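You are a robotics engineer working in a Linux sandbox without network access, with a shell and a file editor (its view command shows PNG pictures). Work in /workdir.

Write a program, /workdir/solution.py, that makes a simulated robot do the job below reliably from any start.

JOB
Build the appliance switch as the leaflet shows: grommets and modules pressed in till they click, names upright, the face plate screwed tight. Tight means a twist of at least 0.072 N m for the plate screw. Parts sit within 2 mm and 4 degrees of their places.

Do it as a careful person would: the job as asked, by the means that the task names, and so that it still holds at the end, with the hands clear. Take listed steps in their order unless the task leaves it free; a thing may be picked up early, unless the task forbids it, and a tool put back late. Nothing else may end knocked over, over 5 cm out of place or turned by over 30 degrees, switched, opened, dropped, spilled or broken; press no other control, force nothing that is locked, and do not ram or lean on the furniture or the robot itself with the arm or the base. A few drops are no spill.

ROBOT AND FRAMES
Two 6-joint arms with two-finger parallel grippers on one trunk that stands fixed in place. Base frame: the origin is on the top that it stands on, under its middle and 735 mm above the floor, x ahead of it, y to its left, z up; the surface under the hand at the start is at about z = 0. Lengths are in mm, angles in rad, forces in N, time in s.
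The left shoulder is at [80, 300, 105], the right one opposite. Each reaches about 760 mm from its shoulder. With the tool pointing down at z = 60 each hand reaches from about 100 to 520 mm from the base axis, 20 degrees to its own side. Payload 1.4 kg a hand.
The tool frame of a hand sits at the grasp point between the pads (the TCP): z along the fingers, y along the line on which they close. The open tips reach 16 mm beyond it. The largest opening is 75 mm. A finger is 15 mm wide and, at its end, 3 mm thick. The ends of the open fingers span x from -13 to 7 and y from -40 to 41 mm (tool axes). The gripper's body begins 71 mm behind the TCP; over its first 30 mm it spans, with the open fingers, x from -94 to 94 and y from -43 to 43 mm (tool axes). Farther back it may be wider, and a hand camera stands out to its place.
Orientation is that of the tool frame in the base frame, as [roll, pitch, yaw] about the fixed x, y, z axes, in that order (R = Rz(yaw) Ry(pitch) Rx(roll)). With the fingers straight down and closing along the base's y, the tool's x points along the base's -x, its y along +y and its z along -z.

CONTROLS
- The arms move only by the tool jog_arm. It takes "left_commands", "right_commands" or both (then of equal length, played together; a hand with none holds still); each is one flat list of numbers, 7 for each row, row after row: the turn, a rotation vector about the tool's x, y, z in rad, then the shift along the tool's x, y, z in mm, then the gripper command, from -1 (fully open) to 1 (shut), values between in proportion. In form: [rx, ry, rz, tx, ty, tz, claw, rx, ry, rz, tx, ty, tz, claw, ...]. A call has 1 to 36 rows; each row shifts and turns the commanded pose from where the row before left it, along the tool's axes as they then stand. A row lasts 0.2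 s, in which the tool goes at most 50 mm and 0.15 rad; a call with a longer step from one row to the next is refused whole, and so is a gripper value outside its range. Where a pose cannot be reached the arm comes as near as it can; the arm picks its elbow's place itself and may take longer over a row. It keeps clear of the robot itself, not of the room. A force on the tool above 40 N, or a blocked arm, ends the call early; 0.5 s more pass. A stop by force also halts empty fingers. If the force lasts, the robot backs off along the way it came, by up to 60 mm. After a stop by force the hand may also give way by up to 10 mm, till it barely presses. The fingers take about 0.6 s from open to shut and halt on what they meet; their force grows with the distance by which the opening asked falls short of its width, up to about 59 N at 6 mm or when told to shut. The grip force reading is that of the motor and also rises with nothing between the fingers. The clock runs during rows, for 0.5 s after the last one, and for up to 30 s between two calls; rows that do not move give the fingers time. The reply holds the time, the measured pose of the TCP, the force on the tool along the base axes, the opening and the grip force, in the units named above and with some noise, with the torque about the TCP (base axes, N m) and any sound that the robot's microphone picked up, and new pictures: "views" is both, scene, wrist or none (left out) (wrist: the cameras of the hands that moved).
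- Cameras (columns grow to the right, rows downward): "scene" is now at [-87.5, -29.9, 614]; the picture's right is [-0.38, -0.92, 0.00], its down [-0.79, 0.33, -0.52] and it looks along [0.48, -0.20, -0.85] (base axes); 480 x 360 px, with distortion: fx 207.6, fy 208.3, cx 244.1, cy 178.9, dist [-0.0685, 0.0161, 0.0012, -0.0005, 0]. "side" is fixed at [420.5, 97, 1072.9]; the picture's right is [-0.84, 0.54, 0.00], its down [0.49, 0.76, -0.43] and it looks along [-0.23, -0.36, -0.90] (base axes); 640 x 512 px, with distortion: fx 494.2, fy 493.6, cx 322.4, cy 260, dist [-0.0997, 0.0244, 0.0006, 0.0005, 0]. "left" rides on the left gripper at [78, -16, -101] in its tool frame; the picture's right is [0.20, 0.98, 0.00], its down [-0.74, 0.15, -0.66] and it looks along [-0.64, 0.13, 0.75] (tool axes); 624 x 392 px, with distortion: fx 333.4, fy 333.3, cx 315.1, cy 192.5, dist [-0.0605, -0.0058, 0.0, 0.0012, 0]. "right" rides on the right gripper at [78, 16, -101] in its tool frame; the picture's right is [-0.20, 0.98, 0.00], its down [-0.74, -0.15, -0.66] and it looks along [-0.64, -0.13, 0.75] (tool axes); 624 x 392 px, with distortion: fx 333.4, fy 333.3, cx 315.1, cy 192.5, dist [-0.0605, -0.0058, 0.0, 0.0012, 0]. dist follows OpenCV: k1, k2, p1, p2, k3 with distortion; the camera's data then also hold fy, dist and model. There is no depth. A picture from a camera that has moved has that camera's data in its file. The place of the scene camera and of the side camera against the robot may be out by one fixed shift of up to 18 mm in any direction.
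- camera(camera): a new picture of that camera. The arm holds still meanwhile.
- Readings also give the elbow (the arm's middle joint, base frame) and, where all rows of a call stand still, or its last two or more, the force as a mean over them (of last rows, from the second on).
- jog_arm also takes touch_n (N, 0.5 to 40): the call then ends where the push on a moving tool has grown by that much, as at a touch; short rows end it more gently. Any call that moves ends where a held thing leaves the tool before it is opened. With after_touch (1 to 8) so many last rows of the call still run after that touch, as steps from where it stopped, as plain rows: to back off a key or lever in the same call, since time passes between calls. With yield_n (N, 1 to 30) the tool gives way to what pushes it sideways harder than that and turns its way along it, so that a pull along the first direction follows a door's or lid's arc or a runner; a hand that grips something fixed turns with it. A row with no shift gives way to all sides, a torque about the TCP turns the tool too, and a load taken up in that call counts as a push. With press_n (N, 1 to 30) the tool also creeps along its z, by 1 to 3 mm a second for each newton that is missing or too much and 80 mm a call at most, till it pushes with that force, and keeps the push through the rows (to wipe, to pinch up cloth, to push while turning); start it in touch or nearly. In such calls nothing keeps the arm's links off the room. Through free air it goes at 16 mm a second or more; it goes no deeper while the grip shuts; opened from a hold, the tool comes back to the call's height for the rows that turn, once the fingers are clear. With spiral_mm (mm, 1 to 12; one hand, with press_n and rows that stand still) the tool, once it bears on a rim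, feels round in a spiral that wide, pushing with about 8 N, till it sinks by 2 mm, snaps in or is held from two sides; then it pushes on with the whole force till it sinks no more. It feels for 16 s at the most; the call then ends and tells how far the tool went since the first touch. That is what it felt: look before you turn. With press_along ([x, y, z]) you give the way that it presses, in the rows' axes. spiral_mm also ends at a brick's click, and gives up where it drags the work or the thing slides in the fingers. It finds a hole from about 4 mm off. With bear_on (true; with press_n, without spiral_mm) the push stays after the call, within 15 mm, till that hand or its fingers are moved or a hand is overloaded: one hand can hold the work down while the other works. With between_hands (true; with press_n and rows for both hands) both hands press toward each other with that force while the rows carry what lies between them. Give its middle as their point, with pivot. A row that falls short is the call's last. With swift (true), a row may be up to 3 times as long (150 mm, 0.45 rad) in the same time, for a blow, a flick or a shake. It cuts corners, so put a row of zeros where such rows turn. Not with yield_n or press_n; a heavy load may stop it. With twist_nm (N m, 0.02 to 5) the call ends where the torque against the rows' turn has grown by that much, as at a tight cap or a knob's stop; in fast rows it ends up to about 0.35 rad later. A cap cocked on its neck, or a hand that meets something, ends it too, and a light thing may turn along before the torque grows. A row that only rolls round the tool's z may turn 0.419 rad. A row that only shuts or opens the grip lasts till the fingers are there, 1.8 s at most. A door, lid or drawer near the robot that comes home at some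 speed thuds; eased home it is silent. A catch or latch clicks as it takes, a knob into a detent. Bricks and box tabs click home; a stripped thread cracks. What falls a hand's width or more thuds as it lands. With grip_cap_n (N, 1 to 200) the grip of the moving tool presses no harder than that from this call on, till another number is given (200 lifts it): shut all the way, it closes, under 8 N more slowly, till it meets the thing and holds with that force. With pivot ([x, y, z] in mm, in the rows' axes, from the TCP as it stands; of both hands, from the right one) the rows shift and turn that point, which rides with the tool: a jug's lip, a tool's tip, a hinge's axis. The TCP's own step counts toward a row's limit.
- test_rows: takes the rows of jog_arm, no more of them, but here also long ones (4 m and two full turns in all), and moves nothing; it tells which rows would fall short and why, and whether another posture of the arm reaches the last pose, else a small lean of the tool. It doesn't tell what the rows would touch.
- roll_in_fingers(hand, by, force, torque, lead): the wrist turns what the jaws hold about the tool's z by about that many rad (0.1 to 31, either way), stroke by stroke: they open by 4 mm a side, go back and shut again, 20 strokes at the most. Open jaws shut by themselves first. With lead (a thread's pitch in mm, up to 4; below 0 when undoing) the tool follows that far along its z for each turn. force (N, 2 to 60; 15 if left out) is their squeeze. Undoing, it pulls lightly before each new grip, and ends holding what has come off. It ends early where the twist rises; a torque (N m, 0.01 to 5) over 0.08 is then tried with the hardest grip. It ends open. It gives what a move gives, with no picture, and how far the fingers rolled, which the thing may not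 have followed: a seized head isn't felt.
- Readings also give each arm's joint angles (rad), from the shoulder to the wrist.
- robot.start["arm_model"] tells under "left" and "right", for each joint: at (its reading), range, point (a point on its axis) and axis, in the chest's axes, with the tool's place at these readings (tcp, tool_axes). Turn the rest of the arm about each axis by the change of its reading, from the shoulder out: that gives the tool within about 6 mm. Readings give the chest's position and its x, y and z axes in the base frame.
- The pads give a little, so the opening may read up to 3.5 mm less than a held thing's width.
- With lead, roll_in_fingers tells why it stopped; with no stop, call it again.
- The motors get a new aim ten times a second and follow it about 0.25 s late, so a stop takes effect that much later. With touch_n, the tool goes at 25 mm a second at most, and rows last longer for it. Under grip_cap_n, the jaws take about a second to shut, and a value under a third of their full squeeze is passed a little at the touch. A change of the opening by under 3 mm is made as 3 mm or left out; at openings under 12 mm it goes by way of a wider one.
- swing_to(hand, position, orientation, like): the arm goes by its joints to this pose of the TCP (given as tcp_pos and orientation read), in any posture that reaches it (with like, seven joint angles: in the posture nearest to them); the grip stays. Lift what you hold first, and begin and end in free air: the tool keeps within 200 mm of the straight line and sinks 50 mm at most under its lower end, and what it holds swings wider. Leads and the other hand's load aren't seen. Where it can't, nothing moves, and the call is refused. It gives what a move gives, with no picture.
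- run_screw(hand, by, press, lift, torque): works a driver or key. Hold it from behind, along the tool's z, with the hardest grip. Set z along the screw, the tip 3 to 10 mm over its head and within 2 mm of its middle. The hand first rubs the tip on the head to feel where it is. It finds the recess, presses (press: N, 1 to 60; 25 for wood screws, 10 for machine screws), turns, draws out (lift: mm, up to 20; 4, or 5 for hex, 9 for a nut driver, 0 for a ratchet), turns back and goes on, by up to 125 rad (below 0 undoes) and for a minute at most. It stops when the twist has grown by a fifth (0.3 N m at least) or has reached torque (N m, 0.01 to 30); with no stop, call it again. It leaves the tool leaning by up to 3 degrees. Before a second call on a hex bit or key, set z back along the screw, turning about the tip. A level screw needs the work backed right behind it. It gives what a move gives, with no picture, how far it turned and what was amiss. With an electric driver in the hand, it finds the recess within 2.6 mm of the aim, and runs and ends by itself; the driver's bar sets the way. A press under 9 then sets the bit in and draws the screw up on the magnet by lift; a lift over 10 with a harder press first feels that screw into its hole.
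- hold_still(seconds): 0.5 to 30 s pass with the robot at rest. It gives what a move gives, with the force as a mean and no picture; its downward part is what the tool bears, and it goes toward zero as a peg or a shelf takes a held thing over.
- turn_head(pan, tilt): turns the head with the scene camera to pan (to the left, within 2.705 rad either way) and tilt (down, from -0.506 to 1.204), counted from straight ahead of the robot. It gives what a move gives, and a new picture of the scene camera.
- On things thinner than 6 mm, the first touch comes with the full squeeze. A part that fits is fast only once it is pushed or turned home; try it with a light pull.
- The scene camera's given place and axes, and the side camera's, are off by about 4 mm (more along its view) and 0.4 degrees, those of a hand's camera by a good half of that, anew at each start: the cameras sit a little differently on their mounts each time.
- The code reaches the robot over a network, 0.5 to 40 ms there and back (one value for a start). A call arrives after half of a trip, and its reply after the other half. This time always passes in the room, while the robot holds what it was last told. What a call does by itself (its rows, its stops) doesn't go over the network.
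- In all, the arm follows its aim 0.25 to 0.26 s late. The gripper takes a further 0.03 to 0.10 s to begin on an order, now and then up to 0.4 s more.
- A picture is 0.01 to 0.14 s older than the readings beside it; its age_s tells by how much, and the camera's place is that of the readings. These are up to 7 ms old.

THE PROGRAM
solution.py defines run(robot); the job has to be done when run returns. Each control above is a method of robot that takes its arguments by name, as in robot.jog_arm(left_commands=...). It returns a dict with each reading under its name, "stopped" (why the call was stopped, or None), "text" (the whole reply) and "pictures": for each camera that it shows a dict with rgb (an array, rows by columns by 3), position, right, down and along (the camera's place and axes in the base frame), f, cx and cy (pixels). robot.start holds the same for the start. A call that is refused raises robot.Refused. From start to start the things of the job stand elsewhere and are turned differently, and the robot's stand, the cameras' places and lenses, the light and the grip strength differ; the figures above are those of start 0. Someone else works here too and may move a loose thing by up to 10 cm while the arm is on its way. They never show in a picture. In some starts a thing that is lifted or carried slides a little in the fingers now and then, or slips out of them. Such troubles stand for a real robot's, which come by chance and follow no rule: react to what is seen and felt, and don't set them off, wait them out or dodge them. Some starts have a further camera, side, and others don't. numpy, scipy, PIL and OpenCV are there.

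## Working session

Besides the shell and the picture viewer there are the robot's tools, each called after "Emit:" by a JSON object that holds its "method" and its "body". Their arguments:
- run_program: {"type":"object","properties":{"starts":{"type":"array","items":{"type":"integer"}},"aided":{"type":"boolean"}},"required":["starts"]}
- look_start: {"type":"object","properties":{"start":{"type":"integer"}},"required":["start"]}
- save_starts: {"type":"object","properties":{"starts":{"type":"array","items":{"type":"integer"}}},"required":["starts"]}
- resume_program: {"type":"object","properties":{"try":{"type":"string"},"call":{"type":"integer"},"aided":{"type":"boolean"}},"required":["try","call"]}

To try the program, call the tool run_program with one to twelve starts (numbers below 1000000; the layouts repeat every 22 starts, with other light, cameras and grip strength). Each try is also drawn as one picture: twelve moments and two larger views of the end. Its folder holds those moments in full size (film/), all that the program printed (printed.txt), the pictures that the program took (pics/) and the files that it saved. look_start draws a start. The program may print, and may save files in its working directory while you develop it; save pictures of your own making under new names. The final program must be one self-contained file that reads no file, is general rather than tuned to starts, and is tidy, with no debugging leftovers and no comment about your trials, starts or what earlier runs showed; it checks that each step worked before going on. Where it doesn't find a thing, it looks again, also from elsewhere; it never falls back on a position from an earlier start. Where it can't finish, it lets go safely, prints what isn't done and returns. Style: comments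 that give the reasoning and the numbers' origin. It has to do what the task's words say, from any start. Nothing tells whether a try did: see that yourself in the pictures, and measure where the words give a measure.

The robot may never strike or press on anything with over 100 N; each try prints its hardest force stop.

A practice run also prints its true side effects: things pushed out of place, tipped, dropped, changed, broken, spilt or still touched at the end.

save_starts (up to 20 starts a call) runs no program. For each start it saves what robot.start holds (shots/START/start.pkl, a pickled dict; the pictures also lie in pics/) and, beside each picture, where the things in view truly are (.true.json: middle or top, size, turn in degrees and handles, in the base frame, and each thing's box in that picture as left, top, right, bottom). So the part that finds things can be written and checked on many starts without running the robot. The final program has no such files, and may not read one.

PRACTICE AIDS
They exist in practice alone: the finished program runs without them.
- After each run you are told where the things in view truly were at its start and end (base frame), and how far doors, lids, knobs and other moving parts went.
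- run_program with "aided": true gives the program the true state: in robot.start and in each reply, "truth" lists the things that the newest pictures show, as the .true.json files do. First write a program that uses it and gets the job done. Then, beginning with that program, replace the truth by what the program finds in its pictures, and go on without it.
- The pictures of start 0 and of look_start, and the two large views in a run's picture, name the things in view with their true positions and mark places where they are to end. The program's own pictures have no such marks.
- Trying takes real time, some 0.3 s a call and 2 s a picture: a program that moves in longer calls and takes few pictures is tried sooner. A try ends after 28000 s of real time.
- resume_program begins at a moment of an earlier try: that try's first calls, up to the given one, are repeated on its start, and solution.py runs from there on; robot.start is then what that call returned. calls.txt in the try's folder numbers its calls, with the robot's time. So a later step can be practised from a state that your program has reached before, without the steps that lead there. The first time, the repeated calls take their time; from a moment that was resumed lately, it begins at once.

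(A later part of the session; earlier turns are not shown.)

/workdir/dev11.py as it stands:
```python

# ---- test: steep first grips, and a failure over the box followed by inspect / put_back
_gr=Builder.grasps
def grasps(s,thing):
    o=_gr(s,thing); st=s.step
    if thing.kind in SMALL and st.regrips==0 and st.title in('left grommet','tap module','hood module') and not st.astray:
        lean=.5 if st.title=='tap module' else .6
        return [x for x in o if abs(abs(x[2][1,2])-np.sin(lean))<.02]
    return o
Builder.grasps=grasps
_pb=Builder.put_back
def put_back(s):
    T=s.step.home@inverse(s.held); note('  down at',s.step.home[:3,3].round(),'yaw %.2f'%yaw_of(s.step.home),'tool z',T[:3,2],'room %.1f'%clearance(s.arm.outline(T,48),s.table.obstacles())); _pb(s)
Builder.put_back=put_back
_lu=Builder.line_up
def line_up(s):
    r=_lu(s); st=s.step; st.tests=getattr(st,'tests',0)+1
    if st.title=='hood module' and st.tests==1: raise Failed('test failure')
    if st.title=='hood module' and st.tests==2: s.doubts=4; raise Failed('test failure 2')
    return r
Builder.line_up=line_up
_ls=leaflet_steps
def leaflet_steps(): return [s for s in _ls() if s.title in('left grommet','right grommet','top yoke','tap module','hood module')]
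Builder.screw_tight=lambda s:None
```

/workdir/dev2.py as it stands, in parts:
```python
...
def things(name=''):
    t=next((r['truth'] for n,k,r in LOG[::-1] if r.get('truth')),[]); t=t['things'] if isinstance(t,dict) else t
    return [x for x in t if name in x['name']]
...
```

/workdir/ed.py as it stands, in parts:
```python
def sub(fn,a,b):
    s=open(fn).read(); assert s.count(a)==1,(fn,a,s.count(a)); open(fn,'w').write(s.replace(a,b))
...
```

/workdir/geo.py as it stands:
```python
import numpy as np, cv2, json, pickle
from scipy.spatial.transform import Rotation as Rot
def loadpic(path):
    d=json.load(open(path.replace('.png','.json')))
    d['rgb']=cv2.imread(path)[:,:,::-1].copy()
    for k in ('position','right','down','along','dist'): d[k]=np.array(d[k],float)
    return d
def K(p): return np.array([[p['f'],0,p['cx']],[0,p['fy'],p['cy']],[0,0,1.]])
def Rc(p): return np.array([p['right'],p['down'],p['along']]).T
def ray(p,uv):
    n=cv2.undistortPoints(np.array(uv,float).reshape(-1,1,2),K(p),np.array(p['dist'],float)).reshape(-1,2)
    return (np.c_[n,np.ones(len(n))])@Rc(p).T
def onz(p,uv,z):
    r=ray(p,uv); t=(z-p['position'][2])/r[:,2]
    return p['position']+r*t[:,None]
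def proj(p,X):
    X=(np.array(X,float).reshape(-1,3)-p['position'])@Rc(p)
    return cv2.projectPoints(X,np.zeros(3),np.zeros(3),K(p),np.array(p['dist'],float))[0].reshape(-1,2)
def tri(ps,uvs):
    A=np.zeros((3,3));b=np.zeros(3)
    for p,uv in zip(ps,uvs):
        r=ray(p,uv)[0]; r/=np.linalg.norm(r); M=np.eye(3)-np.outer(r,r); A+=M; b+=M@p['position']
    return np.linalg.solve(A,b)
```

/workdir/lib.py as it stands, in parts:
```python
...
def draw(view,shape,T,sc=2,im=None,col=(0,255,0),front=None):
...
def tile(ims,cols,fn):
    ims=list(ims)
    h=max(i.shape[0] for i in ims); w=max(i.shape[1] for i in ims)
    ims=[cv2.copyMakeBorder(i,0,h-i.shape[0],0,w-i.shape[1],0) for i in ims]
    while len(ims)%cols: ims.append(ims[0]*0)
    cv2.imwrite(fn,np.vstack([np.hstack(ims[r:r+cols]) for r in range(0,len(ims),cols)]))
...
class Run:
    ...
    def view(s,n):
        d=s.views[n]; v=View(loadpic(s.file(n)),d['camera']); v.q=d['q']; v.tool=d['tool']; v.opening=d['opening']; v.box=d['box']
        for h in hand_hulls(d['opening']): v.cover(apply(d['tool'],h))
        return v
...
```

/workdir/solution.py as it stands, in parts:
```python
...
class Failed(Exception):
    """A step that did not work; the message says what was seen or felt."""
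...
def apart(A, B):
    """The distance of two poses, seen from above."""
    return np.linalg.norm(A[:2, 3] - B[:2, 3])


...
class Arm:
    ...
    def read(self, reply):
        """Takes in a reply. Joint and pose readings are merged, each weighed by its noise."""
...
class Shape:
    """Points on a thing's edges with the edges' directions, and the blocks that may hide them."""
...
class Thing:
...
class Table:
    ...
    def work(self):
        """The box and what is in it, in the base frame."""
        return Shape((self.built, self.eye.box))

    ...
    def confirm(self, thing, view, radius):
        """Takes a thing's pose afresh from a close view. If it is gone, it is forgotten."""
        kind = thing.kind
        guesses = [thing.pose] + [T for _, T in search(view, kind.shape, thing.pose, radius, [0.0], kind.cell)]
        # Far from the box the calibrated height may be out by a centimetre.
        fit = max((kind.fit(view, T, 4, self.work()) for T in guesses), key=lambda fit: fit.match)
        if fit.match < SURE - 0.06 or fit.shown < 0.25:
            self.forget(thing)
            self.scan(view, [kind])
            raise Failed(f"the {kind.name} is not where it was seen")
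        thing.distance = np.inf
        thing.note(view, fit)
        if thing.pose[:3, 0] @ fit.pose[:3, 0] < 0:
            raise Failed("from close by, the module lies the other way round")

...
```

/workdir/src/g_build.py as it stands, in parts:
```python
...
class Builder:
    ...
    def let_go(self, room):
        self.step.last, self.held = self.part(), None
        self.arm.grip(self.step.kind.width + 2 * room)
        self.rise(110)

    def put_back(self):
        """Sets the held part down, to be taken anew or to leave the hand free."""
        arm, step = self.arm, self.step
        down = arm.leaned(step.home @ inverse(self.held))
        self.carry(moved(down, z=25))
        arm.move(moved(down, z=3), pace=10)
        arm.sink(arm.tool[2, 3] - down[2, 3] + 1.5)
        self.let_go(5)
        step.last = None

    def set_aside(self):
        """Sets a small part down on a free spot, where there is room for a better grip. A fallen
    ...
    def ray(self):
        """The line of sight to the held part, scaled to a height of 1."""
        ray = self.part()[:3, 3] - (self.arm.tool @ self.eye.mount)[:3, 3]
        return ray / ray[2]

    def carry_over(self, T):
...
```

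```bash
cd /workdir && grep -v '^      ' runs/066_start147/notes.txt | cut -c1-200 | head -12; echo; grep -v '^      ' runs/066_start165/notes.txt | grep -v 'see_box\|  held' | cut -c1-190 ; grep 'down at' runs/066*/notes.txt; python - <<'E'
from lib import *
r=Run('066_start147'); n=len(r.views)
tile([draw(r.view(k),None,None,1) for k in range(16,22)],3,'v/a.png')
E
```

```text
[19 v7 37s]   calibrate off [ -0.    -8.41  19.53  16.56  -5.33 -45.39] box [ 347.  -295.9    0.     0.     0.     9.5] mount [ 0.3  1.3  4.7 -0.8 -3.9  3.9] 9
[44 v19 92s]   survey 
[44 v19 92s] == left grommet call 44
[44 v19 92s]   plan_grasp [ 336. -453.    1.] yaw 0 z [ 0.   -0.56 -0.83] aside 0 open 40 room 3.7
[46 v20 98s]   confirm grommet 0.88/1.0 [ -1.4  -2.4   0.1 -11.1   3.8  -0. ] 
[46 v20 98s]   plan_grasp [ 334. -456.    1.] yaw -0 z [ 0.   -0.56 -0.83] aside 0 open 40 room 2.0
[48 v21 99s]   !! confirm the grommet is not where it was seen
[51 v21 103s]   plan_grasp [ 371. -519.    1.] yaw -0 z [ 0.   -0.56 -0.83] aside 0 open 40 room 5.1
[53 v22 105s]   confirm grommet 0.84/1.0 [  0.3   1.2   0.1 -13.4   2.1  -0. ] 
[53 v22 105s]   plan_grasp [ 371. -518.    1.] yaw -0 z [ 0.   -0.56 -0.83] aside 0 open 40 room 4.0
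[55 v23 107s]   confirm grommet 0.77/1.0 [  0.1   0.3  -0.2 -13.1   4.7  -0. ] 
[58 v24 109s]   !! confirm the grommet is not where it was seen

[20 v7 37s]   calibrate off [  0.    -4.19   7.15 -20.7   21.64  44.4 ] box [ 358.4 -296.     0.     0.     0.    -6.5] mount [ 0.8  1.3 -5.2  2.5  0.1  3.1] 9
[43 v18 88s]   survey 
[43 v18 88s] == left grommet call 43
[43 v18 88s]   plan_grasp [ 355. -449.    0.] yaw 0 z [-0.08 -0.56 -0.82] aside 0 open 40 room 4.3
[45 v19 94s]   confirm grommet 0.91/1.0 [ 0.1 -1.4  0.1 -6.   1.3 -0. ] 
[45 v19 94s]   plan_grasp [ 355. -451.    0.] yaw -0 z [-0.08 -0.56 -0.82] aside 0 open 40 room 4.2
[47 v20 95s]   confirm grommet 0.88/1.0 [ 0.2 -0.  -0.2 -3.7  2.4 -0. ] 
[51 v21 99s]   confirm grommet 0.79/1.0 [-1.   0.6  0.7 -3.3  0.5 -0. ] 
[54 v22 101s]   confirm grommet 0.85/1.0 [ 0.4  0.6 -0.2 -3.5  4.9 -0. ] 
[55 v22 102s]   shut_on 25.30 57.30 held [ 6.   0.  23.2] off 2.02
[58 v23 104s]   find_held 0.94 n1 [  0.3  -1.2  -0.4   0.8 -48.6   0. ] 25.30
[58 v23 104s]   pick done
[59 v23 104s]   down at [  79. -569.    0.] yaw 0.07 tool z [ 0.   -0.57 -0.82] room 5.2
[66 v23 117s]   put_back done
[66 v23 117s]   sits False 0.94/0.7 [ 1.2 -0.4 -0.4 48.6 -1.5  0. ]
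[66 v23 117s]   plan_grasp [ 396. -533.    0.] yaw -30 z [ 0.   -0.2  -0.98] aside 0 open 40 room 7.0
[68 v24 122s]   confirm grommet 0.88/1.0 [-1.1  3.   1.  -0.4 -3.6  0. ] 
[68 v24 122s]   plan_grasp [ 395. -530.    1.] yaw -30 z [ 0.   -0.2  -0.98] aside 0 open 40 room 7.8
[70 v25 124s]   confirm grommet 0.88/1.0 [ 1.2 -1.  -0.4 -1.2 -2.9 -0. ] 
[74 v26 127s]   confirm grommet 0.90/1.0 [ 0.2 -0.2  0.3 -8.8 -5.8 -0. ] 
[75 v26 128s]   shut_on 24.80 57.00 held [ 2.1 -0.  23.3] off -1.22
[78 v27 130s]   find_held 0.91 n1 [ -0.2  -0.7  -0.1 -14.7   7.7  -0. ] 24.80
[78 v27 130s]   pick done
[82 v29 139s]   line_up [  2.5   0.5   7.7  -1.2 -29.7   4.5] shift [0. 0.]
[84 v30 141s]   see_entry [-0.1  0.1 -1.3 -4.7  2.   3. ]
[86 v31 142s]   see_entry [-0.8 -0.7 -6.5 -9.  12.4  2.1]
[90 v31 147s]   press [-0.6 -0.9 -0.4 -3.7  4.3 -3.7] snap F 12.60
[94 v31 151s]   insert done
[94 v31 151s]   sits True
[94 v31 151s] == right grommet call 94
[104 v36 164s]   plan_grasp [  78. -567.    1.] yaw -90 z [ 0. -0. -1.] aside 0 open 40 room 9.6
[106 v37 168s]   confirm grommet 0.78/1.0 [ 1.   0.4  1.2 -0.8  3.3 -0. ] 
[106 v37 168s]   plan_grasp [  79. -567.    2.] yaw -90 z [ 0. -0. -1.] aside 0 open 40 room 10.5
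[108 v38 169s]   confirm grommet 0.88/1.0 [-0.8 -0.1  1.3 -2.2  3.7  0. ] 
[111 v39 172s]   confirm grommet 0.90/1.0 [-0.7  0.   0.3 -3.3  7.6  0. ] 
[112 v39 172s]   shut_on 24.30 57.20 held [-1.8  0.  23.3] off -1.47
[115 v40 174s]   find_held 0.93 n1 [-0.   0.1 -0.2 -7.3 -0.5  0. ] 24.30
[115 v40 174s]   pick done
[126 v44 199s]   line_up [  1.8   0.    7.9  -1.1 -23.3  -1.4] shift [0. 0.]
[128 v45 201s]   see_entry [-0.5 -0.2 -4.1 -5.1 17.3  0.8]
[132 v45 205s]   press [ 0.5  1.2  0.1 -3.5  1.2  3.7] snap F 13.00
[136 v45 209s]   insert done
[136 v45 209s]   sits True
[136 v45 209s] == top yoke call 136
[136 v45 209s]   plan_grasp [ 269. -100.   19.] yaw 89 z [ 0. -0. -1.] aside 0 open 62 room 15.0
[138 v46 213s]   confirm yoke 1.00/0.9 [-1.1 -0.6 -0.   7.2  5.6  6. ] 
[138 v46 213s]   plan_grasp [268. -97.  18.] yaw 89 z [ 0. -0. -1.] aside 0 open 62 room 15.0
[140 v47 214s]   confirm yoke 0.99/0.9 [ 0.1 -0.2  0.   8.3  5.6  0.8] 
[144 v48 218s]   confirm yoke 0.97/0.9 [ 1.  -1.   0.3  9.5  3.9 -2.6] 
[145 v48 219s]   shut_on 47.20 56.80 held [ 1.2 -0.  11. ] off -1.46
[148 v49 221s]   find_held 0.99 n1 [ -0.1  -0.6   0.1 -11.6  -3.2  -1.4] 47.20
[148 v49 221s]   pick done
[159 v52 244s]   line_up [  1.4   0.3   8.9   9.7 -28.1   1.7] shift [0. 0.]
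[161 v53 246s]   see_entry [-0.1  0.2 -3.1  3.1 11.3  2.9]
[164 v53 250s]   press [ 0.  -0.4  0.1  2.8  1.2 -2.8]  F 3.90
[168 v53 254s]   insert done
[169 v54 254s]   sits True 0.97/0.9 [-0.3 -0.1  0.1  1.1  2.7 -1.6]
[169 v54 254s] == tap module call 169
[170 v54 254s]   plan_grasp [ 185. -469.    0.] yaw -78 z [ 0.   -0.48 -0.88] aside 0 open 52 room 19.3
[173 v55 263s]   confirm module 0.90/1.0 [-0.4 -0.4  2.1 -8.9 -1.4  1.5] [0.96 0.8  0.19]
[174 v55 263s]   plan_grasp [ 184. -469.    2.] yaw -78 z [ 0.   -0.48 -0.88] aside 0 open 52 room 21.4
[176 v56 265s]   confirm module 0.92/1.0 [-0.5  1.1  0.5 15.7  3.   5.2] [0.72 0.57 0.11]
[179 v57 267s]   confirm module 0.81/1.0 [-0.5  3.   0.8 12.8  1.6  7.3] [0.6  0.47 0.12]
[182 v58 269s]   confirm module 0.81/1.0 [ 0.   0.5 -0.4 13.8  4.8 -1.4] [0.63 0.5  0.11]
[183 v58 271s]   shut_on 37.00 57.10 held [10.3  0.  33.6] off 0.94
[186 v59 273s]   find_held 0.85 n1 [-0.2 -0.   0.5 23.5  9.4  0.8] 37.00
[186 v59 273s]   pick done
[187 v59 273s]   down at [  79. -569.    0.] yaw 0.07 tool z [ 0.04 -0.49 -0.87] room 17.0
[194 v59 285s]   put_back done
[194 v59 285s]   sits False 0.85/0.8 [ 0.2 -0.6  0.4 21.  14.1  0.7]
[208 v66 315s]   plan_grasp [  81. -575.    1.] yaw -86 z [ 0. -0. -1.] aside 0 open 52 room 23.3
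[210 v67 319s]   confirm module 0.91/1.0 [-2.4  0.7  2.2 -8.4  2.9 -7.8] [0.84 0.68 0.1 ]
[210 v67 319s]   plan_grasp [  78. -575.    3.] yaw -86 z [ 0. -0. -1.] aside 0 open 52 room 25.2
[212 v68 320s]   confirm module 0.84/1.0 [-0.3  0.3 -0.1 -3.1  5.2  0.6] [0.88 0.7  0.07]
[215 v69 323s]   confirm module 0.92/1.0 [-0.   0.1  0.1  7.4 -0.2 -7.8] [0.86 0.68 0.07]
[216 v69 324s]   shut_on 37.10 56.90 held [-1.4 -0.  37.3] off 0.59
[219 v70 326s]   find_held 0.96 n1 [-0.6 -0.1 -0.2 10.1  1.2  1.2] 37.10
[219 v70 326s]   pick done
[246 v74 392s]   line_up [  0.7  -0.4   7.3 -11.5 -20.5   1.4] shift [0. 0.]
[248 v75 394s]   see_entry [-0.6 -0.7 -4.1 -2.1 15.9 -1.6]
[253 v75 400s]   press [-0.5 -0.8 -0.6 -1.1  5.8 -2. ] snap F 15.70
[257 v75 404s]   insert done
[257 v75 404s]   sits True
[257 v75 404s] == hood module call 257
[257 v75 404s]   plan_grasp [ 395. -598.    1.] yaw -103 z [ 0.   -0.56 -0.83] aside 0 open 52 room 11.6
[259 v76 408s]   confirm module 0.88/1.0 [-1.5  1.5  1.7 -1.1 -6.4  0.5] [0.63 0.64 0.67]
[259 v76 408s]   plan_grasp [ 394. -596.    3.] yaw -103 z [ 0.   -0.56 -0.83] aside 0 open 52 room 11.2
[261 v77 409s]   confirm module 0.79/1.0 [ 0.4  1.1  0.  -6.3 -9.4 -0.4] [0.61 0.62 0.65]
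[268 v78 415s]   !! confirm the module is not where it was seen
[275 v80 426s]   plan_grasp [ 394. -596.    0.] yaw -103 z [ 0.   -0.56 -0.83] aside 0 open 52 room 9.8
[277 v81 431s]   confirm module 0.92/1.0 [ 0.7  0.5  2.4 -3.2 -9.2  5.9] [0.62 0.64 0.66]
[277 v81 431s]   plan_grasp [ 395. -596.    3.] yaw -103 z [ 0.   -0.56 -0.83] aside 0 open 52 room 11.1
[279 v82 432s]   confirm module 0.81/1.0 [-0.7 -0.3 -0.4 -2.7 -8.1 -9.6] [0.6  0.61 0.64]
[286 v83 439s]   confirm module 0.84/1.0 [  1.2   0.1   2.4  -5.1 -20.5  -8.2] [0.51 0.5  0.51]
[292 v84 443s]   confirm module 0.81/1.0 [-0.7  0.5 -0.3 20.  -1.4  9.8] [0.55 0.54 0.55]
[296 v85 446s]   confirm module 0.81/1.0 [-0.5 -0.3 -0.2 19.9  2.  -2.3] [0.54 0.54 0.55]
[297 v85 448s]   shut_on 37.00 56.30 held [13.2 -0.  32.6] off -1.10
[300 v86 450s]   find_held 0.83 n1 [-0.2  1.8  1.3  5.1  3.2 -0.1] 37.00
[300 v86 450s]   pick done
[301 v86 450s]   down at [  79. -569.    0.] yaw 0.07 tool z [ 0.04 -0.57 -0.82] room 16.6
[308 v86 463s]   put_back done
[308 v86 463s]   sits False 0.83/0.8 [ 0.3  1.7  1.3  5.7  1.9 -0.1]
[322 v93 493s]   plan_grasp [  80. -581.    2.] yaw -86 z [ 0. -0. -1.] aside 0 open 52 room 23.9
[324 v94 497s]   confirm module 0.96/1.0 [-1.4  0.8  1.6 -9.6  6.3 -3.8] [0.51 0.53 0.54]
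[324 v94 497s]   plan_grasp [  78. -580.    3.] yaw -86 z [ 0. -0. -1.] aside 0 open 52 room 25.1
[326 v95 498s]   confirm module 0.87/1.0 [-0.6  1.   0.1 -0.8  4.2  1.3] [0.53 0.55 0.55]
[329 v96 501s]   confirm module 0.96/1.0 [ 0.3 -0.4  0.3  5.3  0.8 -5.6] [0.51 0.53 0.56]
[330 v96 502s]   shut_on 37.10 57.10 held [-2.  -0.  36.2] off 0.58
[333 v97 504s]   find_held 0.93 n1 [-0.5  0.1  0.1  7.4  1.5 -8.2] 37.10
[333 v97 504s]   pick done
[337 v99 513s]   line_up [  1.2  -0.    7.8  -6.5 -23.    5.2] shift [0. 0.]
[337 v99 513s]   !! insert test failure
[340 v100 519s]   find_held 0.91 n1 [-0.  -0.4 -0.2 -3.8  0.5 -3.6] 37.10
[355 v104 552s]   line_up [  1.   -0.    8.   -9.1 -25.2  -2.8] shift [0. 0.]
[355 v104 552s]   !! insert test failure 2
[356 v104 553s]   down at [  78. -580.    4.] yaw 0.07 tool z [ 0.  0. -1.] room 23.8
[363 v104 565s]   put_back done
[373 v109 584s]   plan_grasp [  75. -578.    2.] yaw -86 z [ 0. -0. -1.] aside 0 open 52 room 23.7
[375 v110 588s]   confirm module 0.92/1.0 [-0.  -1.   1.5 -7.5  3.2 12.2] [0.58 0.59 0.6 ]
[375 v110 588s]   plan_grasp [  77. -579.    3.] yaw -85 z [ 0. -0. -1.] aside 0 open 52 room 24.8
[377 v111 590s]   confirm module 0.91/1.0 [-0.6  0.2  0.6 -6.5  2.   7.7] [0.51 0.52 0.54]
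[380 v112 592s]   confirm module 0.93/1.0 [ -0.1  -0.1  -0.6   6.3   0.8 -15.1] [0.51 0.52 0.55]
[381 v112 593s]   shut_on 37.10 57.20 held [-1.9 -0.  37.6] off -0.72
[384 v113 595s]   find_held 0.98 n1 [ -0.3   0.3   0.6   7.9  -3.5 -10.4] 37.10
[384 v113 595s]   pick done
[388 v115 604s]   line_up [  1.5   0.2   7.6 -10.  -21.5   0.7] shift [0. 0.]
[390 v116 606s]   see_entry [ 0.1 -0.1 -1.1 -5.7  5.8 -0.7]
[392 v117 607s]   see_entry [-0.5 -0.6 -5.1 -6.9 16.6 -0.3]
[397 v117 613s]   press [-0.9 -0.1  0.1  0.5  6.9 -1.6] snap F 13.80
[401 v117 617s]   insert done
[401 v117 617s]   sits True
runs/066_start150/notes.txt:[56 v22 108s]   down at [  74. -500.    0.] yaw 0.86 tool z [ 0.43 -0.37 -0.82] room 5.2
runs/066_start165/notes.txt:[59 v23 104s]   down at [  79. -569.    0.] yaw 0.07 tool z [ 0.   -0.57 -0.82] room 5.2
runs/066_start165/notes.txt:[187 v59 273s]   down at [  79. -569.    0.] yaw 0.07 tool z [ 0.04 -0.49 -0.87] room 17.0
runs/066_start165/notes.txt:[301 v86 450s]   down at [  79. -569.    0.] yaw 0.07 tool z [ 0.04 -0.57 -0.82] room 16.6
runs/066_start165/notes.txt:[356 v104 553s]   down at [  78. -580.    4.] yaw 0.07 tool z [ 0.  0. -1.] room 23.8
runs/066_start166/notes.txt:[61 v24 113s]   down at [  82. -604.    0.] yaw 0.07 tool z [ 0.09 -0.56 -0.82] room 3.5
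runs/066_start166/notes.txt:[85 v29 155s]   down at [  82. -604.    0.] yaw 0.07 tool z [ 0.03 -0.47 -0.88] room 6.1
```

View /workdir/v/a.png

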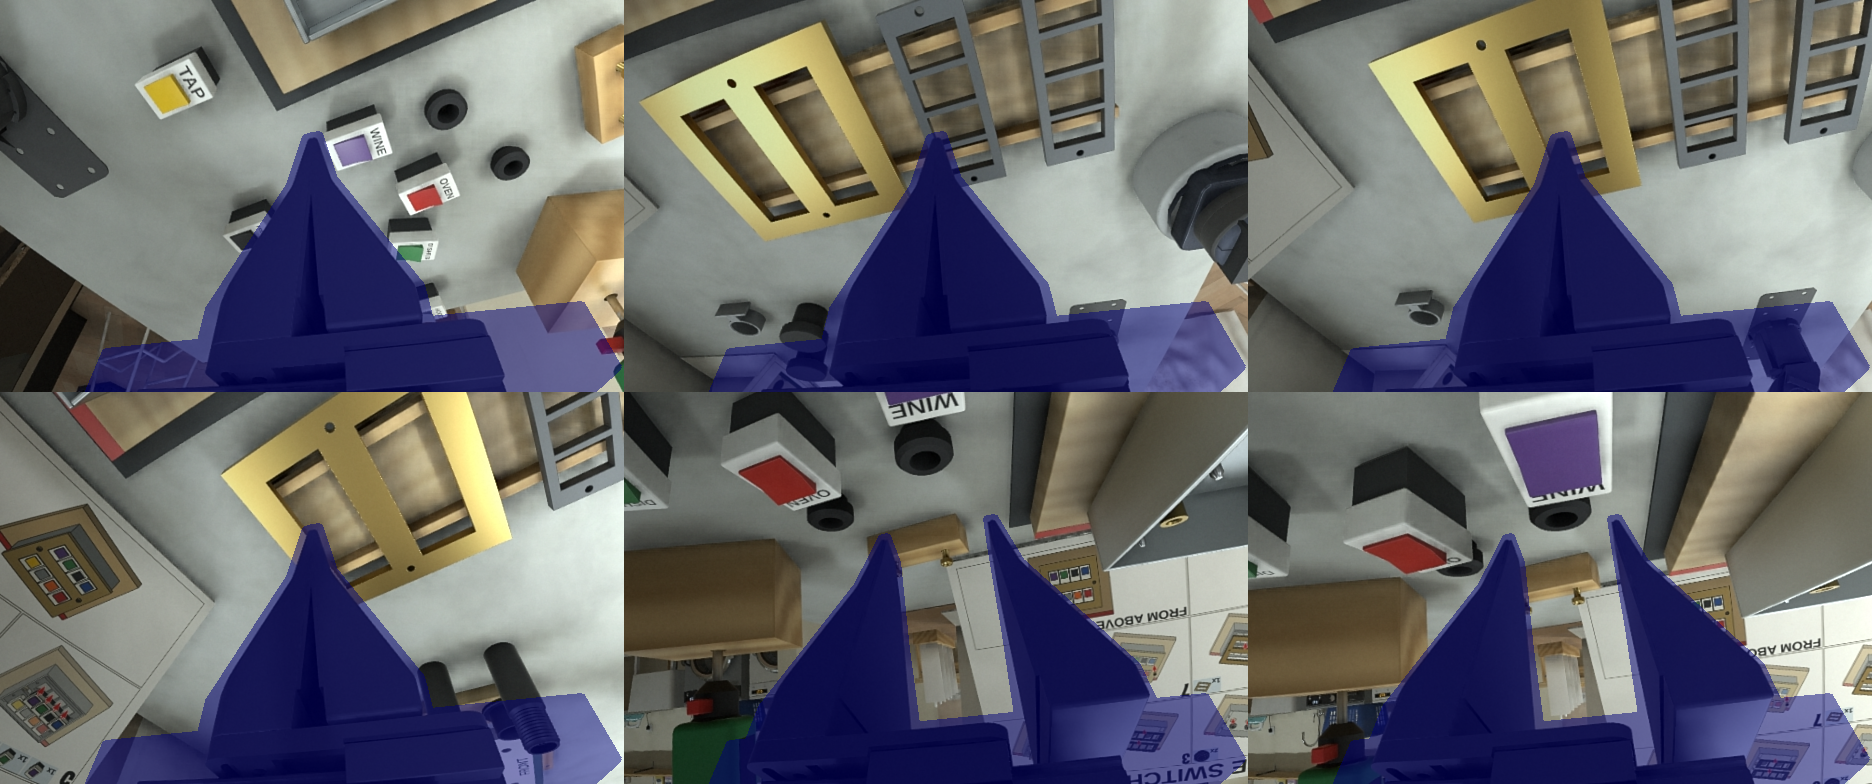

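```bash
cd /workdir && grep -v '^      ' runs/066_start166/notes.txt | grep -v 'see_box\|  held' | cut -c1-190 | head -50; grep -h "plan_grasp" runs/05[3-9]*/notes.txt | grep -c "open 40"; sed -n 1,22p runs/066_start166/notes.txt | cut -c1-100
```

```text
[19 v7 36s]   calibrate off [ 0.   -9.82 23.04 22.5  11.15 90.78] box [ 345.4 -292.2    0.     0.     0.    -4.3] mount [ 0.8 -0.6  1.4 -1.9 -1.   2.5] 9
[42 v18 90s]   survey 
[42 v18 90s] == left grommet call 42
[42 v18 90s]   plan_grasp [ 388. -463.   -0.] yaw -0 z [ 0.   -0.56 -0.83] aside 0 open 40 room 5.4
[44 v19 97s]   !! confirm the grommet is not where it was seen
[47 v19 100s]   plan_grasp [ 389. -433.   -0.] yaw -0 z [ 0.08 -0.56 -0.82] aside 0 open 40 room 3.8
[49 v20 104s]   confirm grommet 0.91/1.0 [ 0.2  0.1  0.1 -6.9 -3.4 -0. ] 
[49 v20 104s]   plan_grasp [ 389. -433.    0.] yaw -0 z [ 0.08 -0.56 -0.82] aside 0 open 40 room 4.0
[51 v21 105s]   confirm grommet 0.89/1.0 [-0.7  0.6 -0.2 -4.7  3.1 -0. ] 
[55 v22 108s]   confirm grommet 0.91/1.0 [-0.1 -0.1  1.4 -7.7  0.  -0. ] 
[57 v23 110s]   confirm grommet 0.90/1.0 [ 0.1 -0.4 -0.  -6.6 -1.4 -0. ] 
[58 v23 110s]   shut_on 25.50 58.50 held [ 5.6 -0.  22.3] off -0.66
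[61 v24 113s]   find_held 0.90 n1 [-0.8 -1.   0.1 -5.6 62.4 -0.1] 25.50
[61 v24 113s]   pick done
[61 v24 113s]   down at [  82. -604.    0.] yaw 0.07 tool z [ 0.09 -0.56 -0.82] room 3.5
[68 v24 127s]   put_back done
[68 v24 127s]   sits False 0.91/1.0 [-0.1 -0.1  1.4 -7.7  0.  -0. ]
[68 v24 127s]   plan_grasp [ 384. -509.    1.] yaw 30 z [-0.   0.1 -1. ] aside 0 open 40 room 4.3
[70 v25 136s]   confirm grommet 0.93/1.0 [-1.  -2.1  0.4  0.  -2.7  0. ] 
[70 v25 136s]   plan_grasp [ 383. -511.    1.] yaw -30 z [ 0.   -0.48 -0.88] aside 0 open 40 room 4.6
[72 v26 144s]   confirm grommet 0.91/1.0 [-0.2  1.7 -0.1 -6.5  1.5 -0. ] 
[76 v27 148s]   confirm grommet 0.82/1.0 [ 0.4  0.7  0.9 -1.6  1.4  0. ] 
[81 v28 152s]   confirm grommet 0.88/1.0 [ 0.1  0.   0.5 -8.   5.5 -0. ] 
[82 v28 153s]   shut_on 24.90 58.20 held [ 4.8  0.  22.8] off 0.04
[85 v29 155s]   find_held 0.90 n1 [-0.2 -1.1 -0.4 -9.8  0.1 -0. ] 24.90
[85 v29 155s]   pick done
[85 v29 155s]   down at [  82. -604.    0.] yaw 0.07 tool z [ 0.03 -0.47 -0.88] room 6.1
[92 v29 170s]   put_back done
[92 v29 170s]   sits False 0.90/0.7 [ 0.8 -0.7 -0.4 -5.1 -8.4  0. ]
[110 v38 204s]   plan_grasp [  76. -625.    6.] yaw -90 z [ 0. -0. -1.] aside 0 open 40 room 15.5
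[112 v39 208s]   confirm grommet 0.69/1.0 [ 0.9  3.3  7.2  3.7 -1.6  0. ] 
[112 v39 208s]   plan_grasp [  80. -613.   14.] yaw -90 z [ 0. -0. -1.] aside 0 open 40 room 22.6
[114 v40 210s]   confirm grommet 0.82/1.0 [ 2.5  5.6  9.3 -9.6  9.6  0. ] 
[118 v41 213s]   confirm grommet 0.86/1.0 [-0.   0.2  0.5 -7.7  8.6  0. ] 
[120 v42 214s]   confirm grommet 0.84/1.0 [ 0.2  0.2 -0.4 -9.1 11.5  0. ] 
[121 v42 215s]   shut_on 25.20 57.60 held [ 0.4 -0.  25.5] off -0.42
[124 v43 217s]   find_held 0.88 n1 [-0.1  0.   0.1 -8.4 24.6  0.1] 25.20
[124 v43 217s]   pick done
[139 v47 252s]   line_up [  1.9  -0.3   7.7 -10.8 -29.4   1.6] shift [0. 0.]
[141 v48 254s]   see_entry [-0.4 -0.2 -2.  -8.8  3.5  2. ]
[143 v49 255s]   see_entry [ -0.4  -0.5  -5.4 -12.    7.6   3.2]
[148 v49 261s]   press [ 0.5  0.5  0.7  1.5 -1.9  0.7] snap F 16.30
[152 v49 266s]   insert done
[152 v49 266s]   sits True
[152 v49 266s] == right grommet call 152
[162 v54 281s]   plan_grasp [  81. -609.    2.] yaw -90 z [ 0. -0. -1.] aside 0 open 40 room 10.9
[164 v55 285s]   confirm grommet 0.86/1.0 [ 1.4  1.1  3.7 -9.5  7.6  0. ] 
[164 v55 285s]   plan_grasp [  82. -608.    6.] yaw -90 z [ 0. -0. -1.] aside 0 open 40 room 14.6
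[166 v56 287s]   confirm grommet 0.83/1.0 [ 1.   1.1  1.  -5.   6.4  0. ] 
[169 v57 289s]   confirm grommet 0.91/1.0 [ -0.1  -0.   -0.5 -11.9  12.6   0. ] 
145
[19 v7 36s]   calibrate off [ 0.   -9.82 23.04 22.5  11.15 90.78] box [ 345.4 -292.2    0.     0.   
[42 v18 90s]   survey 
      driver's stand [ 425. -601.    2.] 3 m1.00  
      grommet [ 388. -463.   -0.] -0 m0.93  
      grommet [ 382. -509.    1.] -0 m0.96  
      module [ 205. -604.    3.] 39 m0.97 fridge 0.03 n6 
      module [ 171. -448.   -0.] 28 m1.00 tap 0.04 n4 
      module [ 301. -441.    0.] 2 m0.98 wine 0.07 n4 
      screw block [ 444. -482.   -1.] 8 m0.96  
      module [ 115. -529.    2.] 9 m0.97 hob 0.03 n3 
      module [ 325. -511.   -0.] 11 m0.98 freezer 0.04 n3 
      module [ 280. -559.    2.] 16 m0.98 dishes 0.03 n4 
      module [ 343. -638.    2.] 20 m0.98 hood 0.02 n3 
      driver's stand [ 249. -774.   -0.] 0 m0.88  
      module [ 186. -369.   -1.] -3 m0.97 oven 0.02 n2 
      yoke [297. -87.  21.] 1 m0.99  
      yoke [219. -88.  21.] 1 m1.00  
      face plate [424. -85.  20.] 1 m0.96 
[42 v18 90s] == left grommet call 42
[42 v18 90s]   plan_grasp [ 388. -463.   -0.] yaw -0 z [ 0.   -0.56 -0.83] aside 0 open 40 room 5.4
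[44 v19 97s]   !! confirm the grommet is not where it was seen
[47 v19 100s]   plan_grasp [ 389. -433.   -0.] yaw -0 z [ 0.08 -0.56 -0.82] aside 0 open 40 room 3.8
```

```bash
cd /workdir && python - <<'E'
from ed import *
sub(G,'''        self.let_go(5)
        step.last = None
''','''        self.let_go(5)
        self.table.things.append(Thing(step.kind, step.home))
        step.last = step.home = None
''')
sub(F,'''        # Far from the box the calibrated height may be out by a centimetre.
        fit = max((kind.fit(view, T, 4, self.work()) for T in guesses), key=lambda fit: fit.match)
''','''        front = Shape((self.built, self.eye.box),
                      *((other.kind.shape, other.pose) for other in self.things if apart(other.pose, thing.pose) > 25))
        # Far from the box the calibrated height may be out by a centimetre.
        fit = max((kind.fit(view, T, 4, front) for T in guesses), key=lambda fit: fit.match)
''')
s=open('dev11.py').read()
s=s.replace("st.title in('left grommet','tap module','hood module')","st.title in('left grommet','hood module')")
s=s.replace("    return r\nBuilder.line_up","    if st.title=='top yoke' and st.tests==1: s.doubts=4; raise Failed('test failure 3')\n    return r\nBuilder.line_up")
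open('dev11.py','w').write(s)
E
grep -n "\.home" src/g_build.py; awk 'length>119' src/*.py; cat src/*.py dev.py dev2.py dev11.py > solution.py; python -c "import ast;ast.parse(open('solution.py').read())"
```

```text
26:        self.home = None            # where the part can be set down: mostly where it was taken from
180:        down = arm.leaned(step.home @ inverse(self.held))
185:        self.table.things.append(Thing(step.kind, step.home))
186:        step.last = step.home = None
208:                step.home = spot
288:        if self.step.home is None:
289:            self.step.home = self.part()
296:            step.astray = table.find_fallen(step.kind, step.last, step.home)
301:            step.last = step.home = None
367:        self.step.last, self.step.home = None, flat(*(arm.axis + 240 * heading(-1.2)), 0, np.pi / 2 - 1.2)
411:            self.carry(moved(self.step.home @ inverse(self.held), z=45 + 5 * change))
```

Emit:
{"method": "run_program", "body": {"starts": [166,147,150,149], "aided": true}}

```text
start 166: the program ran to its end; ended at 627 s after 366 calls; force stops 0; side effects: none; picture: runs/067_start166/film.png
truly, at the start (base frame, mm): grid yoke middle [228.0, -92.0, 22.0], turned -89.0 degrees; grid yoke middle [306.0, -90.0, 22.0], turned -89.0 degrees; face plate middle [433.0, -87.0, 22.0], turned -89.0 degrees; cable grommet middle [398.0, -465.0, 8.0], turned -94.0 degrees; cable grommet middle [395.0, -511.0, 8.0], turned -94.0 degrees; oven switch module middle [198.0, -372.0, 17.0], turned -93.0 degrees; hob switch module middle [127.0, -530.0, 17.0], turned -81.0 degrees; hood switch module middle [354.0, -639.0, 17.0], turned -70.0 degrees; boiling tap switch module middle [182.0, -450.0, 17.0],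 turned -62.0 degrees; fridge switch module middle [216.0, -604.0, 17.0], turned -51.0 degrees; freezer switch module middle [337.0, -512.0, 17.0], turned -79.0 degrees; dishwasher switch module middle [292.0, -562.0, 17.0], turned -75.0 degrees; wine cooler switch module middle [311.0, -443.0, 17.0], turned -88.0 degrees; leg socket middle [356.0, 243.0, 28.0], turned -90.0 degrees; levelling foot middle [465.0, 243.0, 21.0], turned -90.0 degrees; socket block middle [310.0, 243.0, 9.0], turned -90.0 degrees
truly, at the end (base frame, mm): grid yoke middle [387.0, -295.0, 52.0], turned -90.0 degrees; grid yoke middle [306.0, -91.0, 22.0], turned -89.0 degrees; face plate middle [433.0, -87.0, 22.0], turned -89.0 degrees; cable grommet middle [367.0, -323.0, 23.0], turned 3.0 degrees; cable grommet middle [367.0, -267.0, 23.0], turned 145.0 degrees; oven switch module middle [198.0, -372.0, 17.0], turned -93.0 degrees; hob switch module middle [127.0, -530.0, 17.0], turned -81.0 degrees; hood switch module middle [387.0, -309.0, 56.0], turned -90.0 degrees; boiling tap switch module middle [387.0, -336.0, 56.0], turned -91.0 degrees; fridge switch module middle [216.0, -604.0, 17.0], turned -51.0 degrees; freezer switch module middle [337.0, -512.0, 17.0], turned -79.0 degrees; dishwasher switch module middle [292.0, -562.0, 17.0], turned -75.0 degrees; wine cooler switch module middle [256.0, -510.0, 17.0], turned -84.0 degrees; leg socket middle [356.0, 243.0, 28.0], turned -90.0 degrees; levelling foot middle [465.0, 243.0, 21.0], turned -90.0 degrees; socket block middle [310.0, 243.0, 9.0], turned -90.0 degrees
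truly, parts that move: electric cross screwdriver shaft turns from 0 (shut) to 360 (open) degrees: -0 at the start, -0 to -0 on the way, -0 at the end; way bar (green end pushed in: it drives in; red: o slides from -5 (shut) to 5 (open) mm: 5 at the start, 5 to 5 on the way, 5 at the end
top yoke: test failure 3
hood module: test failure
hood module: test failure 2
The switch is built.

start 147: the program ran to its end; ended at 590 s after 384 calls; force stops 0; side effects: none; picture: runs/067_start147/film.png
truly, at the start (base frame, mm): grid yoke middle [111.0, -110.0, 22.0], turned -84.0 degrees; grid yoke middle [188.0, -102.0, 22.0], turned -84.0 degrees; face plate middle [315.0, -89.0, 22.0], turned -84.0 degrees; cable grommet middle [343.0, -452.0, 8.0], turned -102.0 degrees; cable grommet middle [378.0, -515.0, 8.0], turned -57.0 degrees; oven switch module middle [316.0, -501.0, 17.0], turned -84.0 degrees; hob switch module middle [180.0, -590.0, 17.0], turned -105.0 degrees; hood switch module middle [277.0, -665.0, 17.0], turned -88.0 degrees; boiling tap switch module middle [202.0, -362.0, 17.0], turned -94.0 degrees; fridge switch module middle [113.0, -583.0, 17.0], turned -108.0 degrees; freezer switch module middle [177.0, -486.0, 17.0], turned -90.0 degrees; dishwasher switch module middle [290.0, -557.0, 17.0], turned -111.0 degrees; wine cooler switch module middle [284.0, -443.0, 17.0], turned -93.0 degrees; leg socket middle [356.0, 243.0, 28.0], turned -90.0 degrees; levelling foot middle [465.0, 243.0, 21.0], turned -90.0 degrees; socket block middle [310.0, 243.0, 9.0], turned -90.0 degrees
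truly, at the end (base frame, mm): grid yoke middle [387.0, -295.0, 52.0], turned -90.0 degrees; grid yoke middle [187.0, -104.0, 22.0], turned -84.0 degrees; face plate middle [315.0, -89.0, 22.0], turned -84.0 degrees; cable grommet middle [367.0, -323.0, 23.0], turned 18.0 degrees; cable grommet middle [367.0, -267.0, 23.0], turned -142.0 degrees; oven switch module middle [316.0, -501.0, 17.0], turned -84.0 degrees; hob switch module middle [180.0, -590.0, 17.0], turned -105.0 degrees; hood switch module middle [387.0, -308.0, 56.0], turned -91.0 degrees; boiling tap switch module middle [387.0, -335.0, 56.0], turned -90.0 degrees; fridge switch module middle [113.0, -583.0, 17.0], turned -108.0 degrees; freezer switch module middle [177.0, -486.0, 17.0], turned -90.0 degrees; dishwasher switch module middle [290.0, -557.0, 17.0], turned -111.0 degrees; wine cooler switch module middle [284.0, -443.0, 17.0], turned -93.0 degrees; leg socket middle [356.0, 243.0, 28.0], turned -90.0 degrees; levelling foot middle [465.0, 243.0, 21.0], turned -90.0 degrees; socket block middle [310.0, 243.0, 9.0], turned -90.0 degrees
truly, parts that move: electric cross screwdriver shaft turns from 0 (shut) to 360 (open) degrees: -0 at the start, -0 to -0 on the way, -0 at the end
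left grommet: the grommet is not where it was seen
left grommet: the grommet is not where it was seen
left grommet: the grommet is not where it was seen
top yoke: test failure 3
hood module: a pose was out of reach
hood module: test failure
hood module: test failure 2
The switch is built.

start 150: the program ran to its end; ended at 579 s after 506 calls; force stops 0; side effects: none; picture: runs/067_start150/film.png
truly, at the start (base frame, mm): grid yoke middle [191.0, -99.0, 22.0], turned -91.0 degrees; grid yoke middle [269.0, -100.0, 22.0], turned -91.0 degrees; face plate middle [396.0, -102.0, 22.0], turned -91.0 degrees; cable grommet middle [385.0, -457.0, 8.0], turned -93.0 degrees; cable grommet middle [399.0, -515.0, 8.0], turned -61.0 degrees; oven switch module middle [334.0, -508.0, 17.0], turned -105.0 degrees; hob switch module middle [178.0, -585.0, 17.0], turned -53.0 degrees; hood switch module middle [411.0, -567.0, 17.0], turned -98.0 degrees; boiling tap switch module middle [160.0, -353.0, 17.0], turned -103.0 degrees; fridge switch module middle [253.0, -623.0, 17.0], turned -80.0 degrees; freezer switch module middle [400.0, -612.0, 17.0], turned -97.0 degrees; dishwasher switch module middle [196.0, -409.0, 17.0], turned -119.0 degrees; wine cooler switch module middle [290.0, -456.0, 17.0], turned -69.0 degrees; plate screw middle [458.0, -495.0, 21.0], turned -96.0 degrees; leg socket middle [356.0, 243.0, 28.0], turned -90.0 degrees; levelling foot middle [465.0, 243.0, 21.0], turned -90.0 degrees
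truly, at the end (base frame, mm): grid yoke middle [387.0, -295.0, 52.0], turned -90.0 degrees; grid yoke middle [268.0, -100.0, 22.0], turned -91.0 degrees; face plate middle [396.0, -102.0, 22.0], turned -91.0 degrees; cable grommet middle [367.0, -323.0, 23.0], turned 46.0 degrees; cable grommet middle [367.0, -267.0, 23.0], turned -121.0 degrees; oven switch module middle [334.0, -508.0, 17.0], turned -105.0 degrees; hob switch module middle [178.0, -585.0, 17.0], turned -53.0 degrees; hood switch module middle [388.0, -308.0, 56.0], turned -90.0 degrees; boiling tap switch module middle [387.0, -335.0, 56.0], turned -90.0 degrees; fridge switch module middle [253.0, -623.0, 17.0], turned -80.0 degrees; freezer switch module middle [400.0, -612.0, 17.0], turned -97.0 degrees; dishwasher switch module middle [196.0, -409.0, 17.0], turned -119.0 degrees; wine cooler switch module middle [290.0, -456.0, 17.0], turned -69.0 degrees; leg socket middle [356.0, 243.0, 28.0], turned -90.0 degrees; levelling foot middle [465.0, 243.0, 21.0], turned -90.0 degrees; socket block middle [310.0, 243.0, 9.0], turned -90.0 degrees
truly, parts that move: way bar (green end pushed in: it drives in; red: o slides from -5 (shut) to 5 (open) mm: 5 at the start, 5 to 5 on the way, 5 at the end
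right grommet: the grommet is not where it was seen
top yoke: test failure 3
hood module: test failure
hood module: test failure 2
The switch is built.

start 149: the program ran to its end; ended at 541 s after 355 calls; force stops 0; side effects: none; picture: runs/067_start149/film.png
truly, at the start (base frame, mm): grid yoke middle [152.0, -59.0, 22.0], turned -100.0 degrees; grid yoke middle [229.0, -72.0, 22.0], turned -100.0 degrees; face plate middle [354.0, -93.0, 22.0], turned -100.0 degrees; cable grommet middle [290.0, -454.0, 8.0], turned -89.0 degrees; cable grommet middle [366.0, -451.0, 8.0], turned -103.0 degrees; oven switch module middle [297.0, -510.0, 17.0], turned -106.0 degrees; hob switch module middle [190.0, -555.0, 17.0], turned -92.0 degrees; hood switch module middle [402.0, -612.0, 17.0], turned -88.0 degrees; boiling tap switch module middle [183.0, -369.0, 17.0], turned -100.0 degrees; fridge switch module middle [160.0, -615.0, 17.0], turned -125.0 degrees; freezer switch module middle [412.0, -562.0, 17.0], turned -55.0 degrees; dishwasher switch module middle [184.0, -479.0, 17.0], turned -88.0 degrees; wine cooler switch module middle [201.0, -420.0, 17.0], turned -89.0 degrees; plate screw middle [500.0, -505.0, 21.0], turned -109.0 degrees; leg socket middle [356.0, 243.0, 28.0], turned -90.0 degrees; levelling foot middle [465.0, 243.0, 21.0], turned -90.0 degrees
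truly, at the end (base frame, mm): grid yoke middle [387.0, -295.0, 52.0], turned -90.0 degrees; grid yoke middle [227.0, -71.0, 22.0], turned -99.0 degrees; face plate middle [354.0, -93.0, 22.0], turned -100.0 degrees; cable grommet middle [367.0, -267.0, 23.0], turned -171.0 degrees; cable grommet middle [367.0, -323.0, 23.0], turned 7.0 degrees; oven switch module middle [297.0, -510.0, 17.0], turned -106.0 degrees; hob switch module middle [190.0, -555.0, 17.0], turned -92.0 degrees; hood switch module middle [388.0, -308.0, 56.0], turned -90.0 degrees; boiling tap switch module middle [387.0, -335.0, 56.0], turned -91.0 degrees; fridge switch module middle [160.0, -615.0, 17.0], turned -125.0 degrees; freezer switch module middle [412.0, -562.0, 17.0], turned -55.0 degrees; dishwasher switch module middle [184.0, -479.0, 17.0], turned -88.0 degrees; wine cooler switch module middle [201.0, -420.0, 17.0], turned -89.0 degrees; leg socket middle [356.0, 243.0, 28.0], turned -90.0 degrees; levelling foot middle [465.0, 243.0, 21.0], turned -90.0 degrees; socket block middle [310.0, 243.0, 9.0], turned -90.0 degrees
truly, parts that move: way bar (green end pushed in: it drives in; red: o slides from -5 (shut) to 5 (open) mm: 5 at the start, 5 to 5 on the way, 5 at the end; electric cross screwdriver shaft turns from 0 (shut) to 360 (open) degrees: -0 at the start, -0 to -0 on the way, -0 at the end
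left grommet: the grommet is not where it was seen
top yoke: test failure 3
hood module: test failure
hood module: test failure 2
The switch is built.
```

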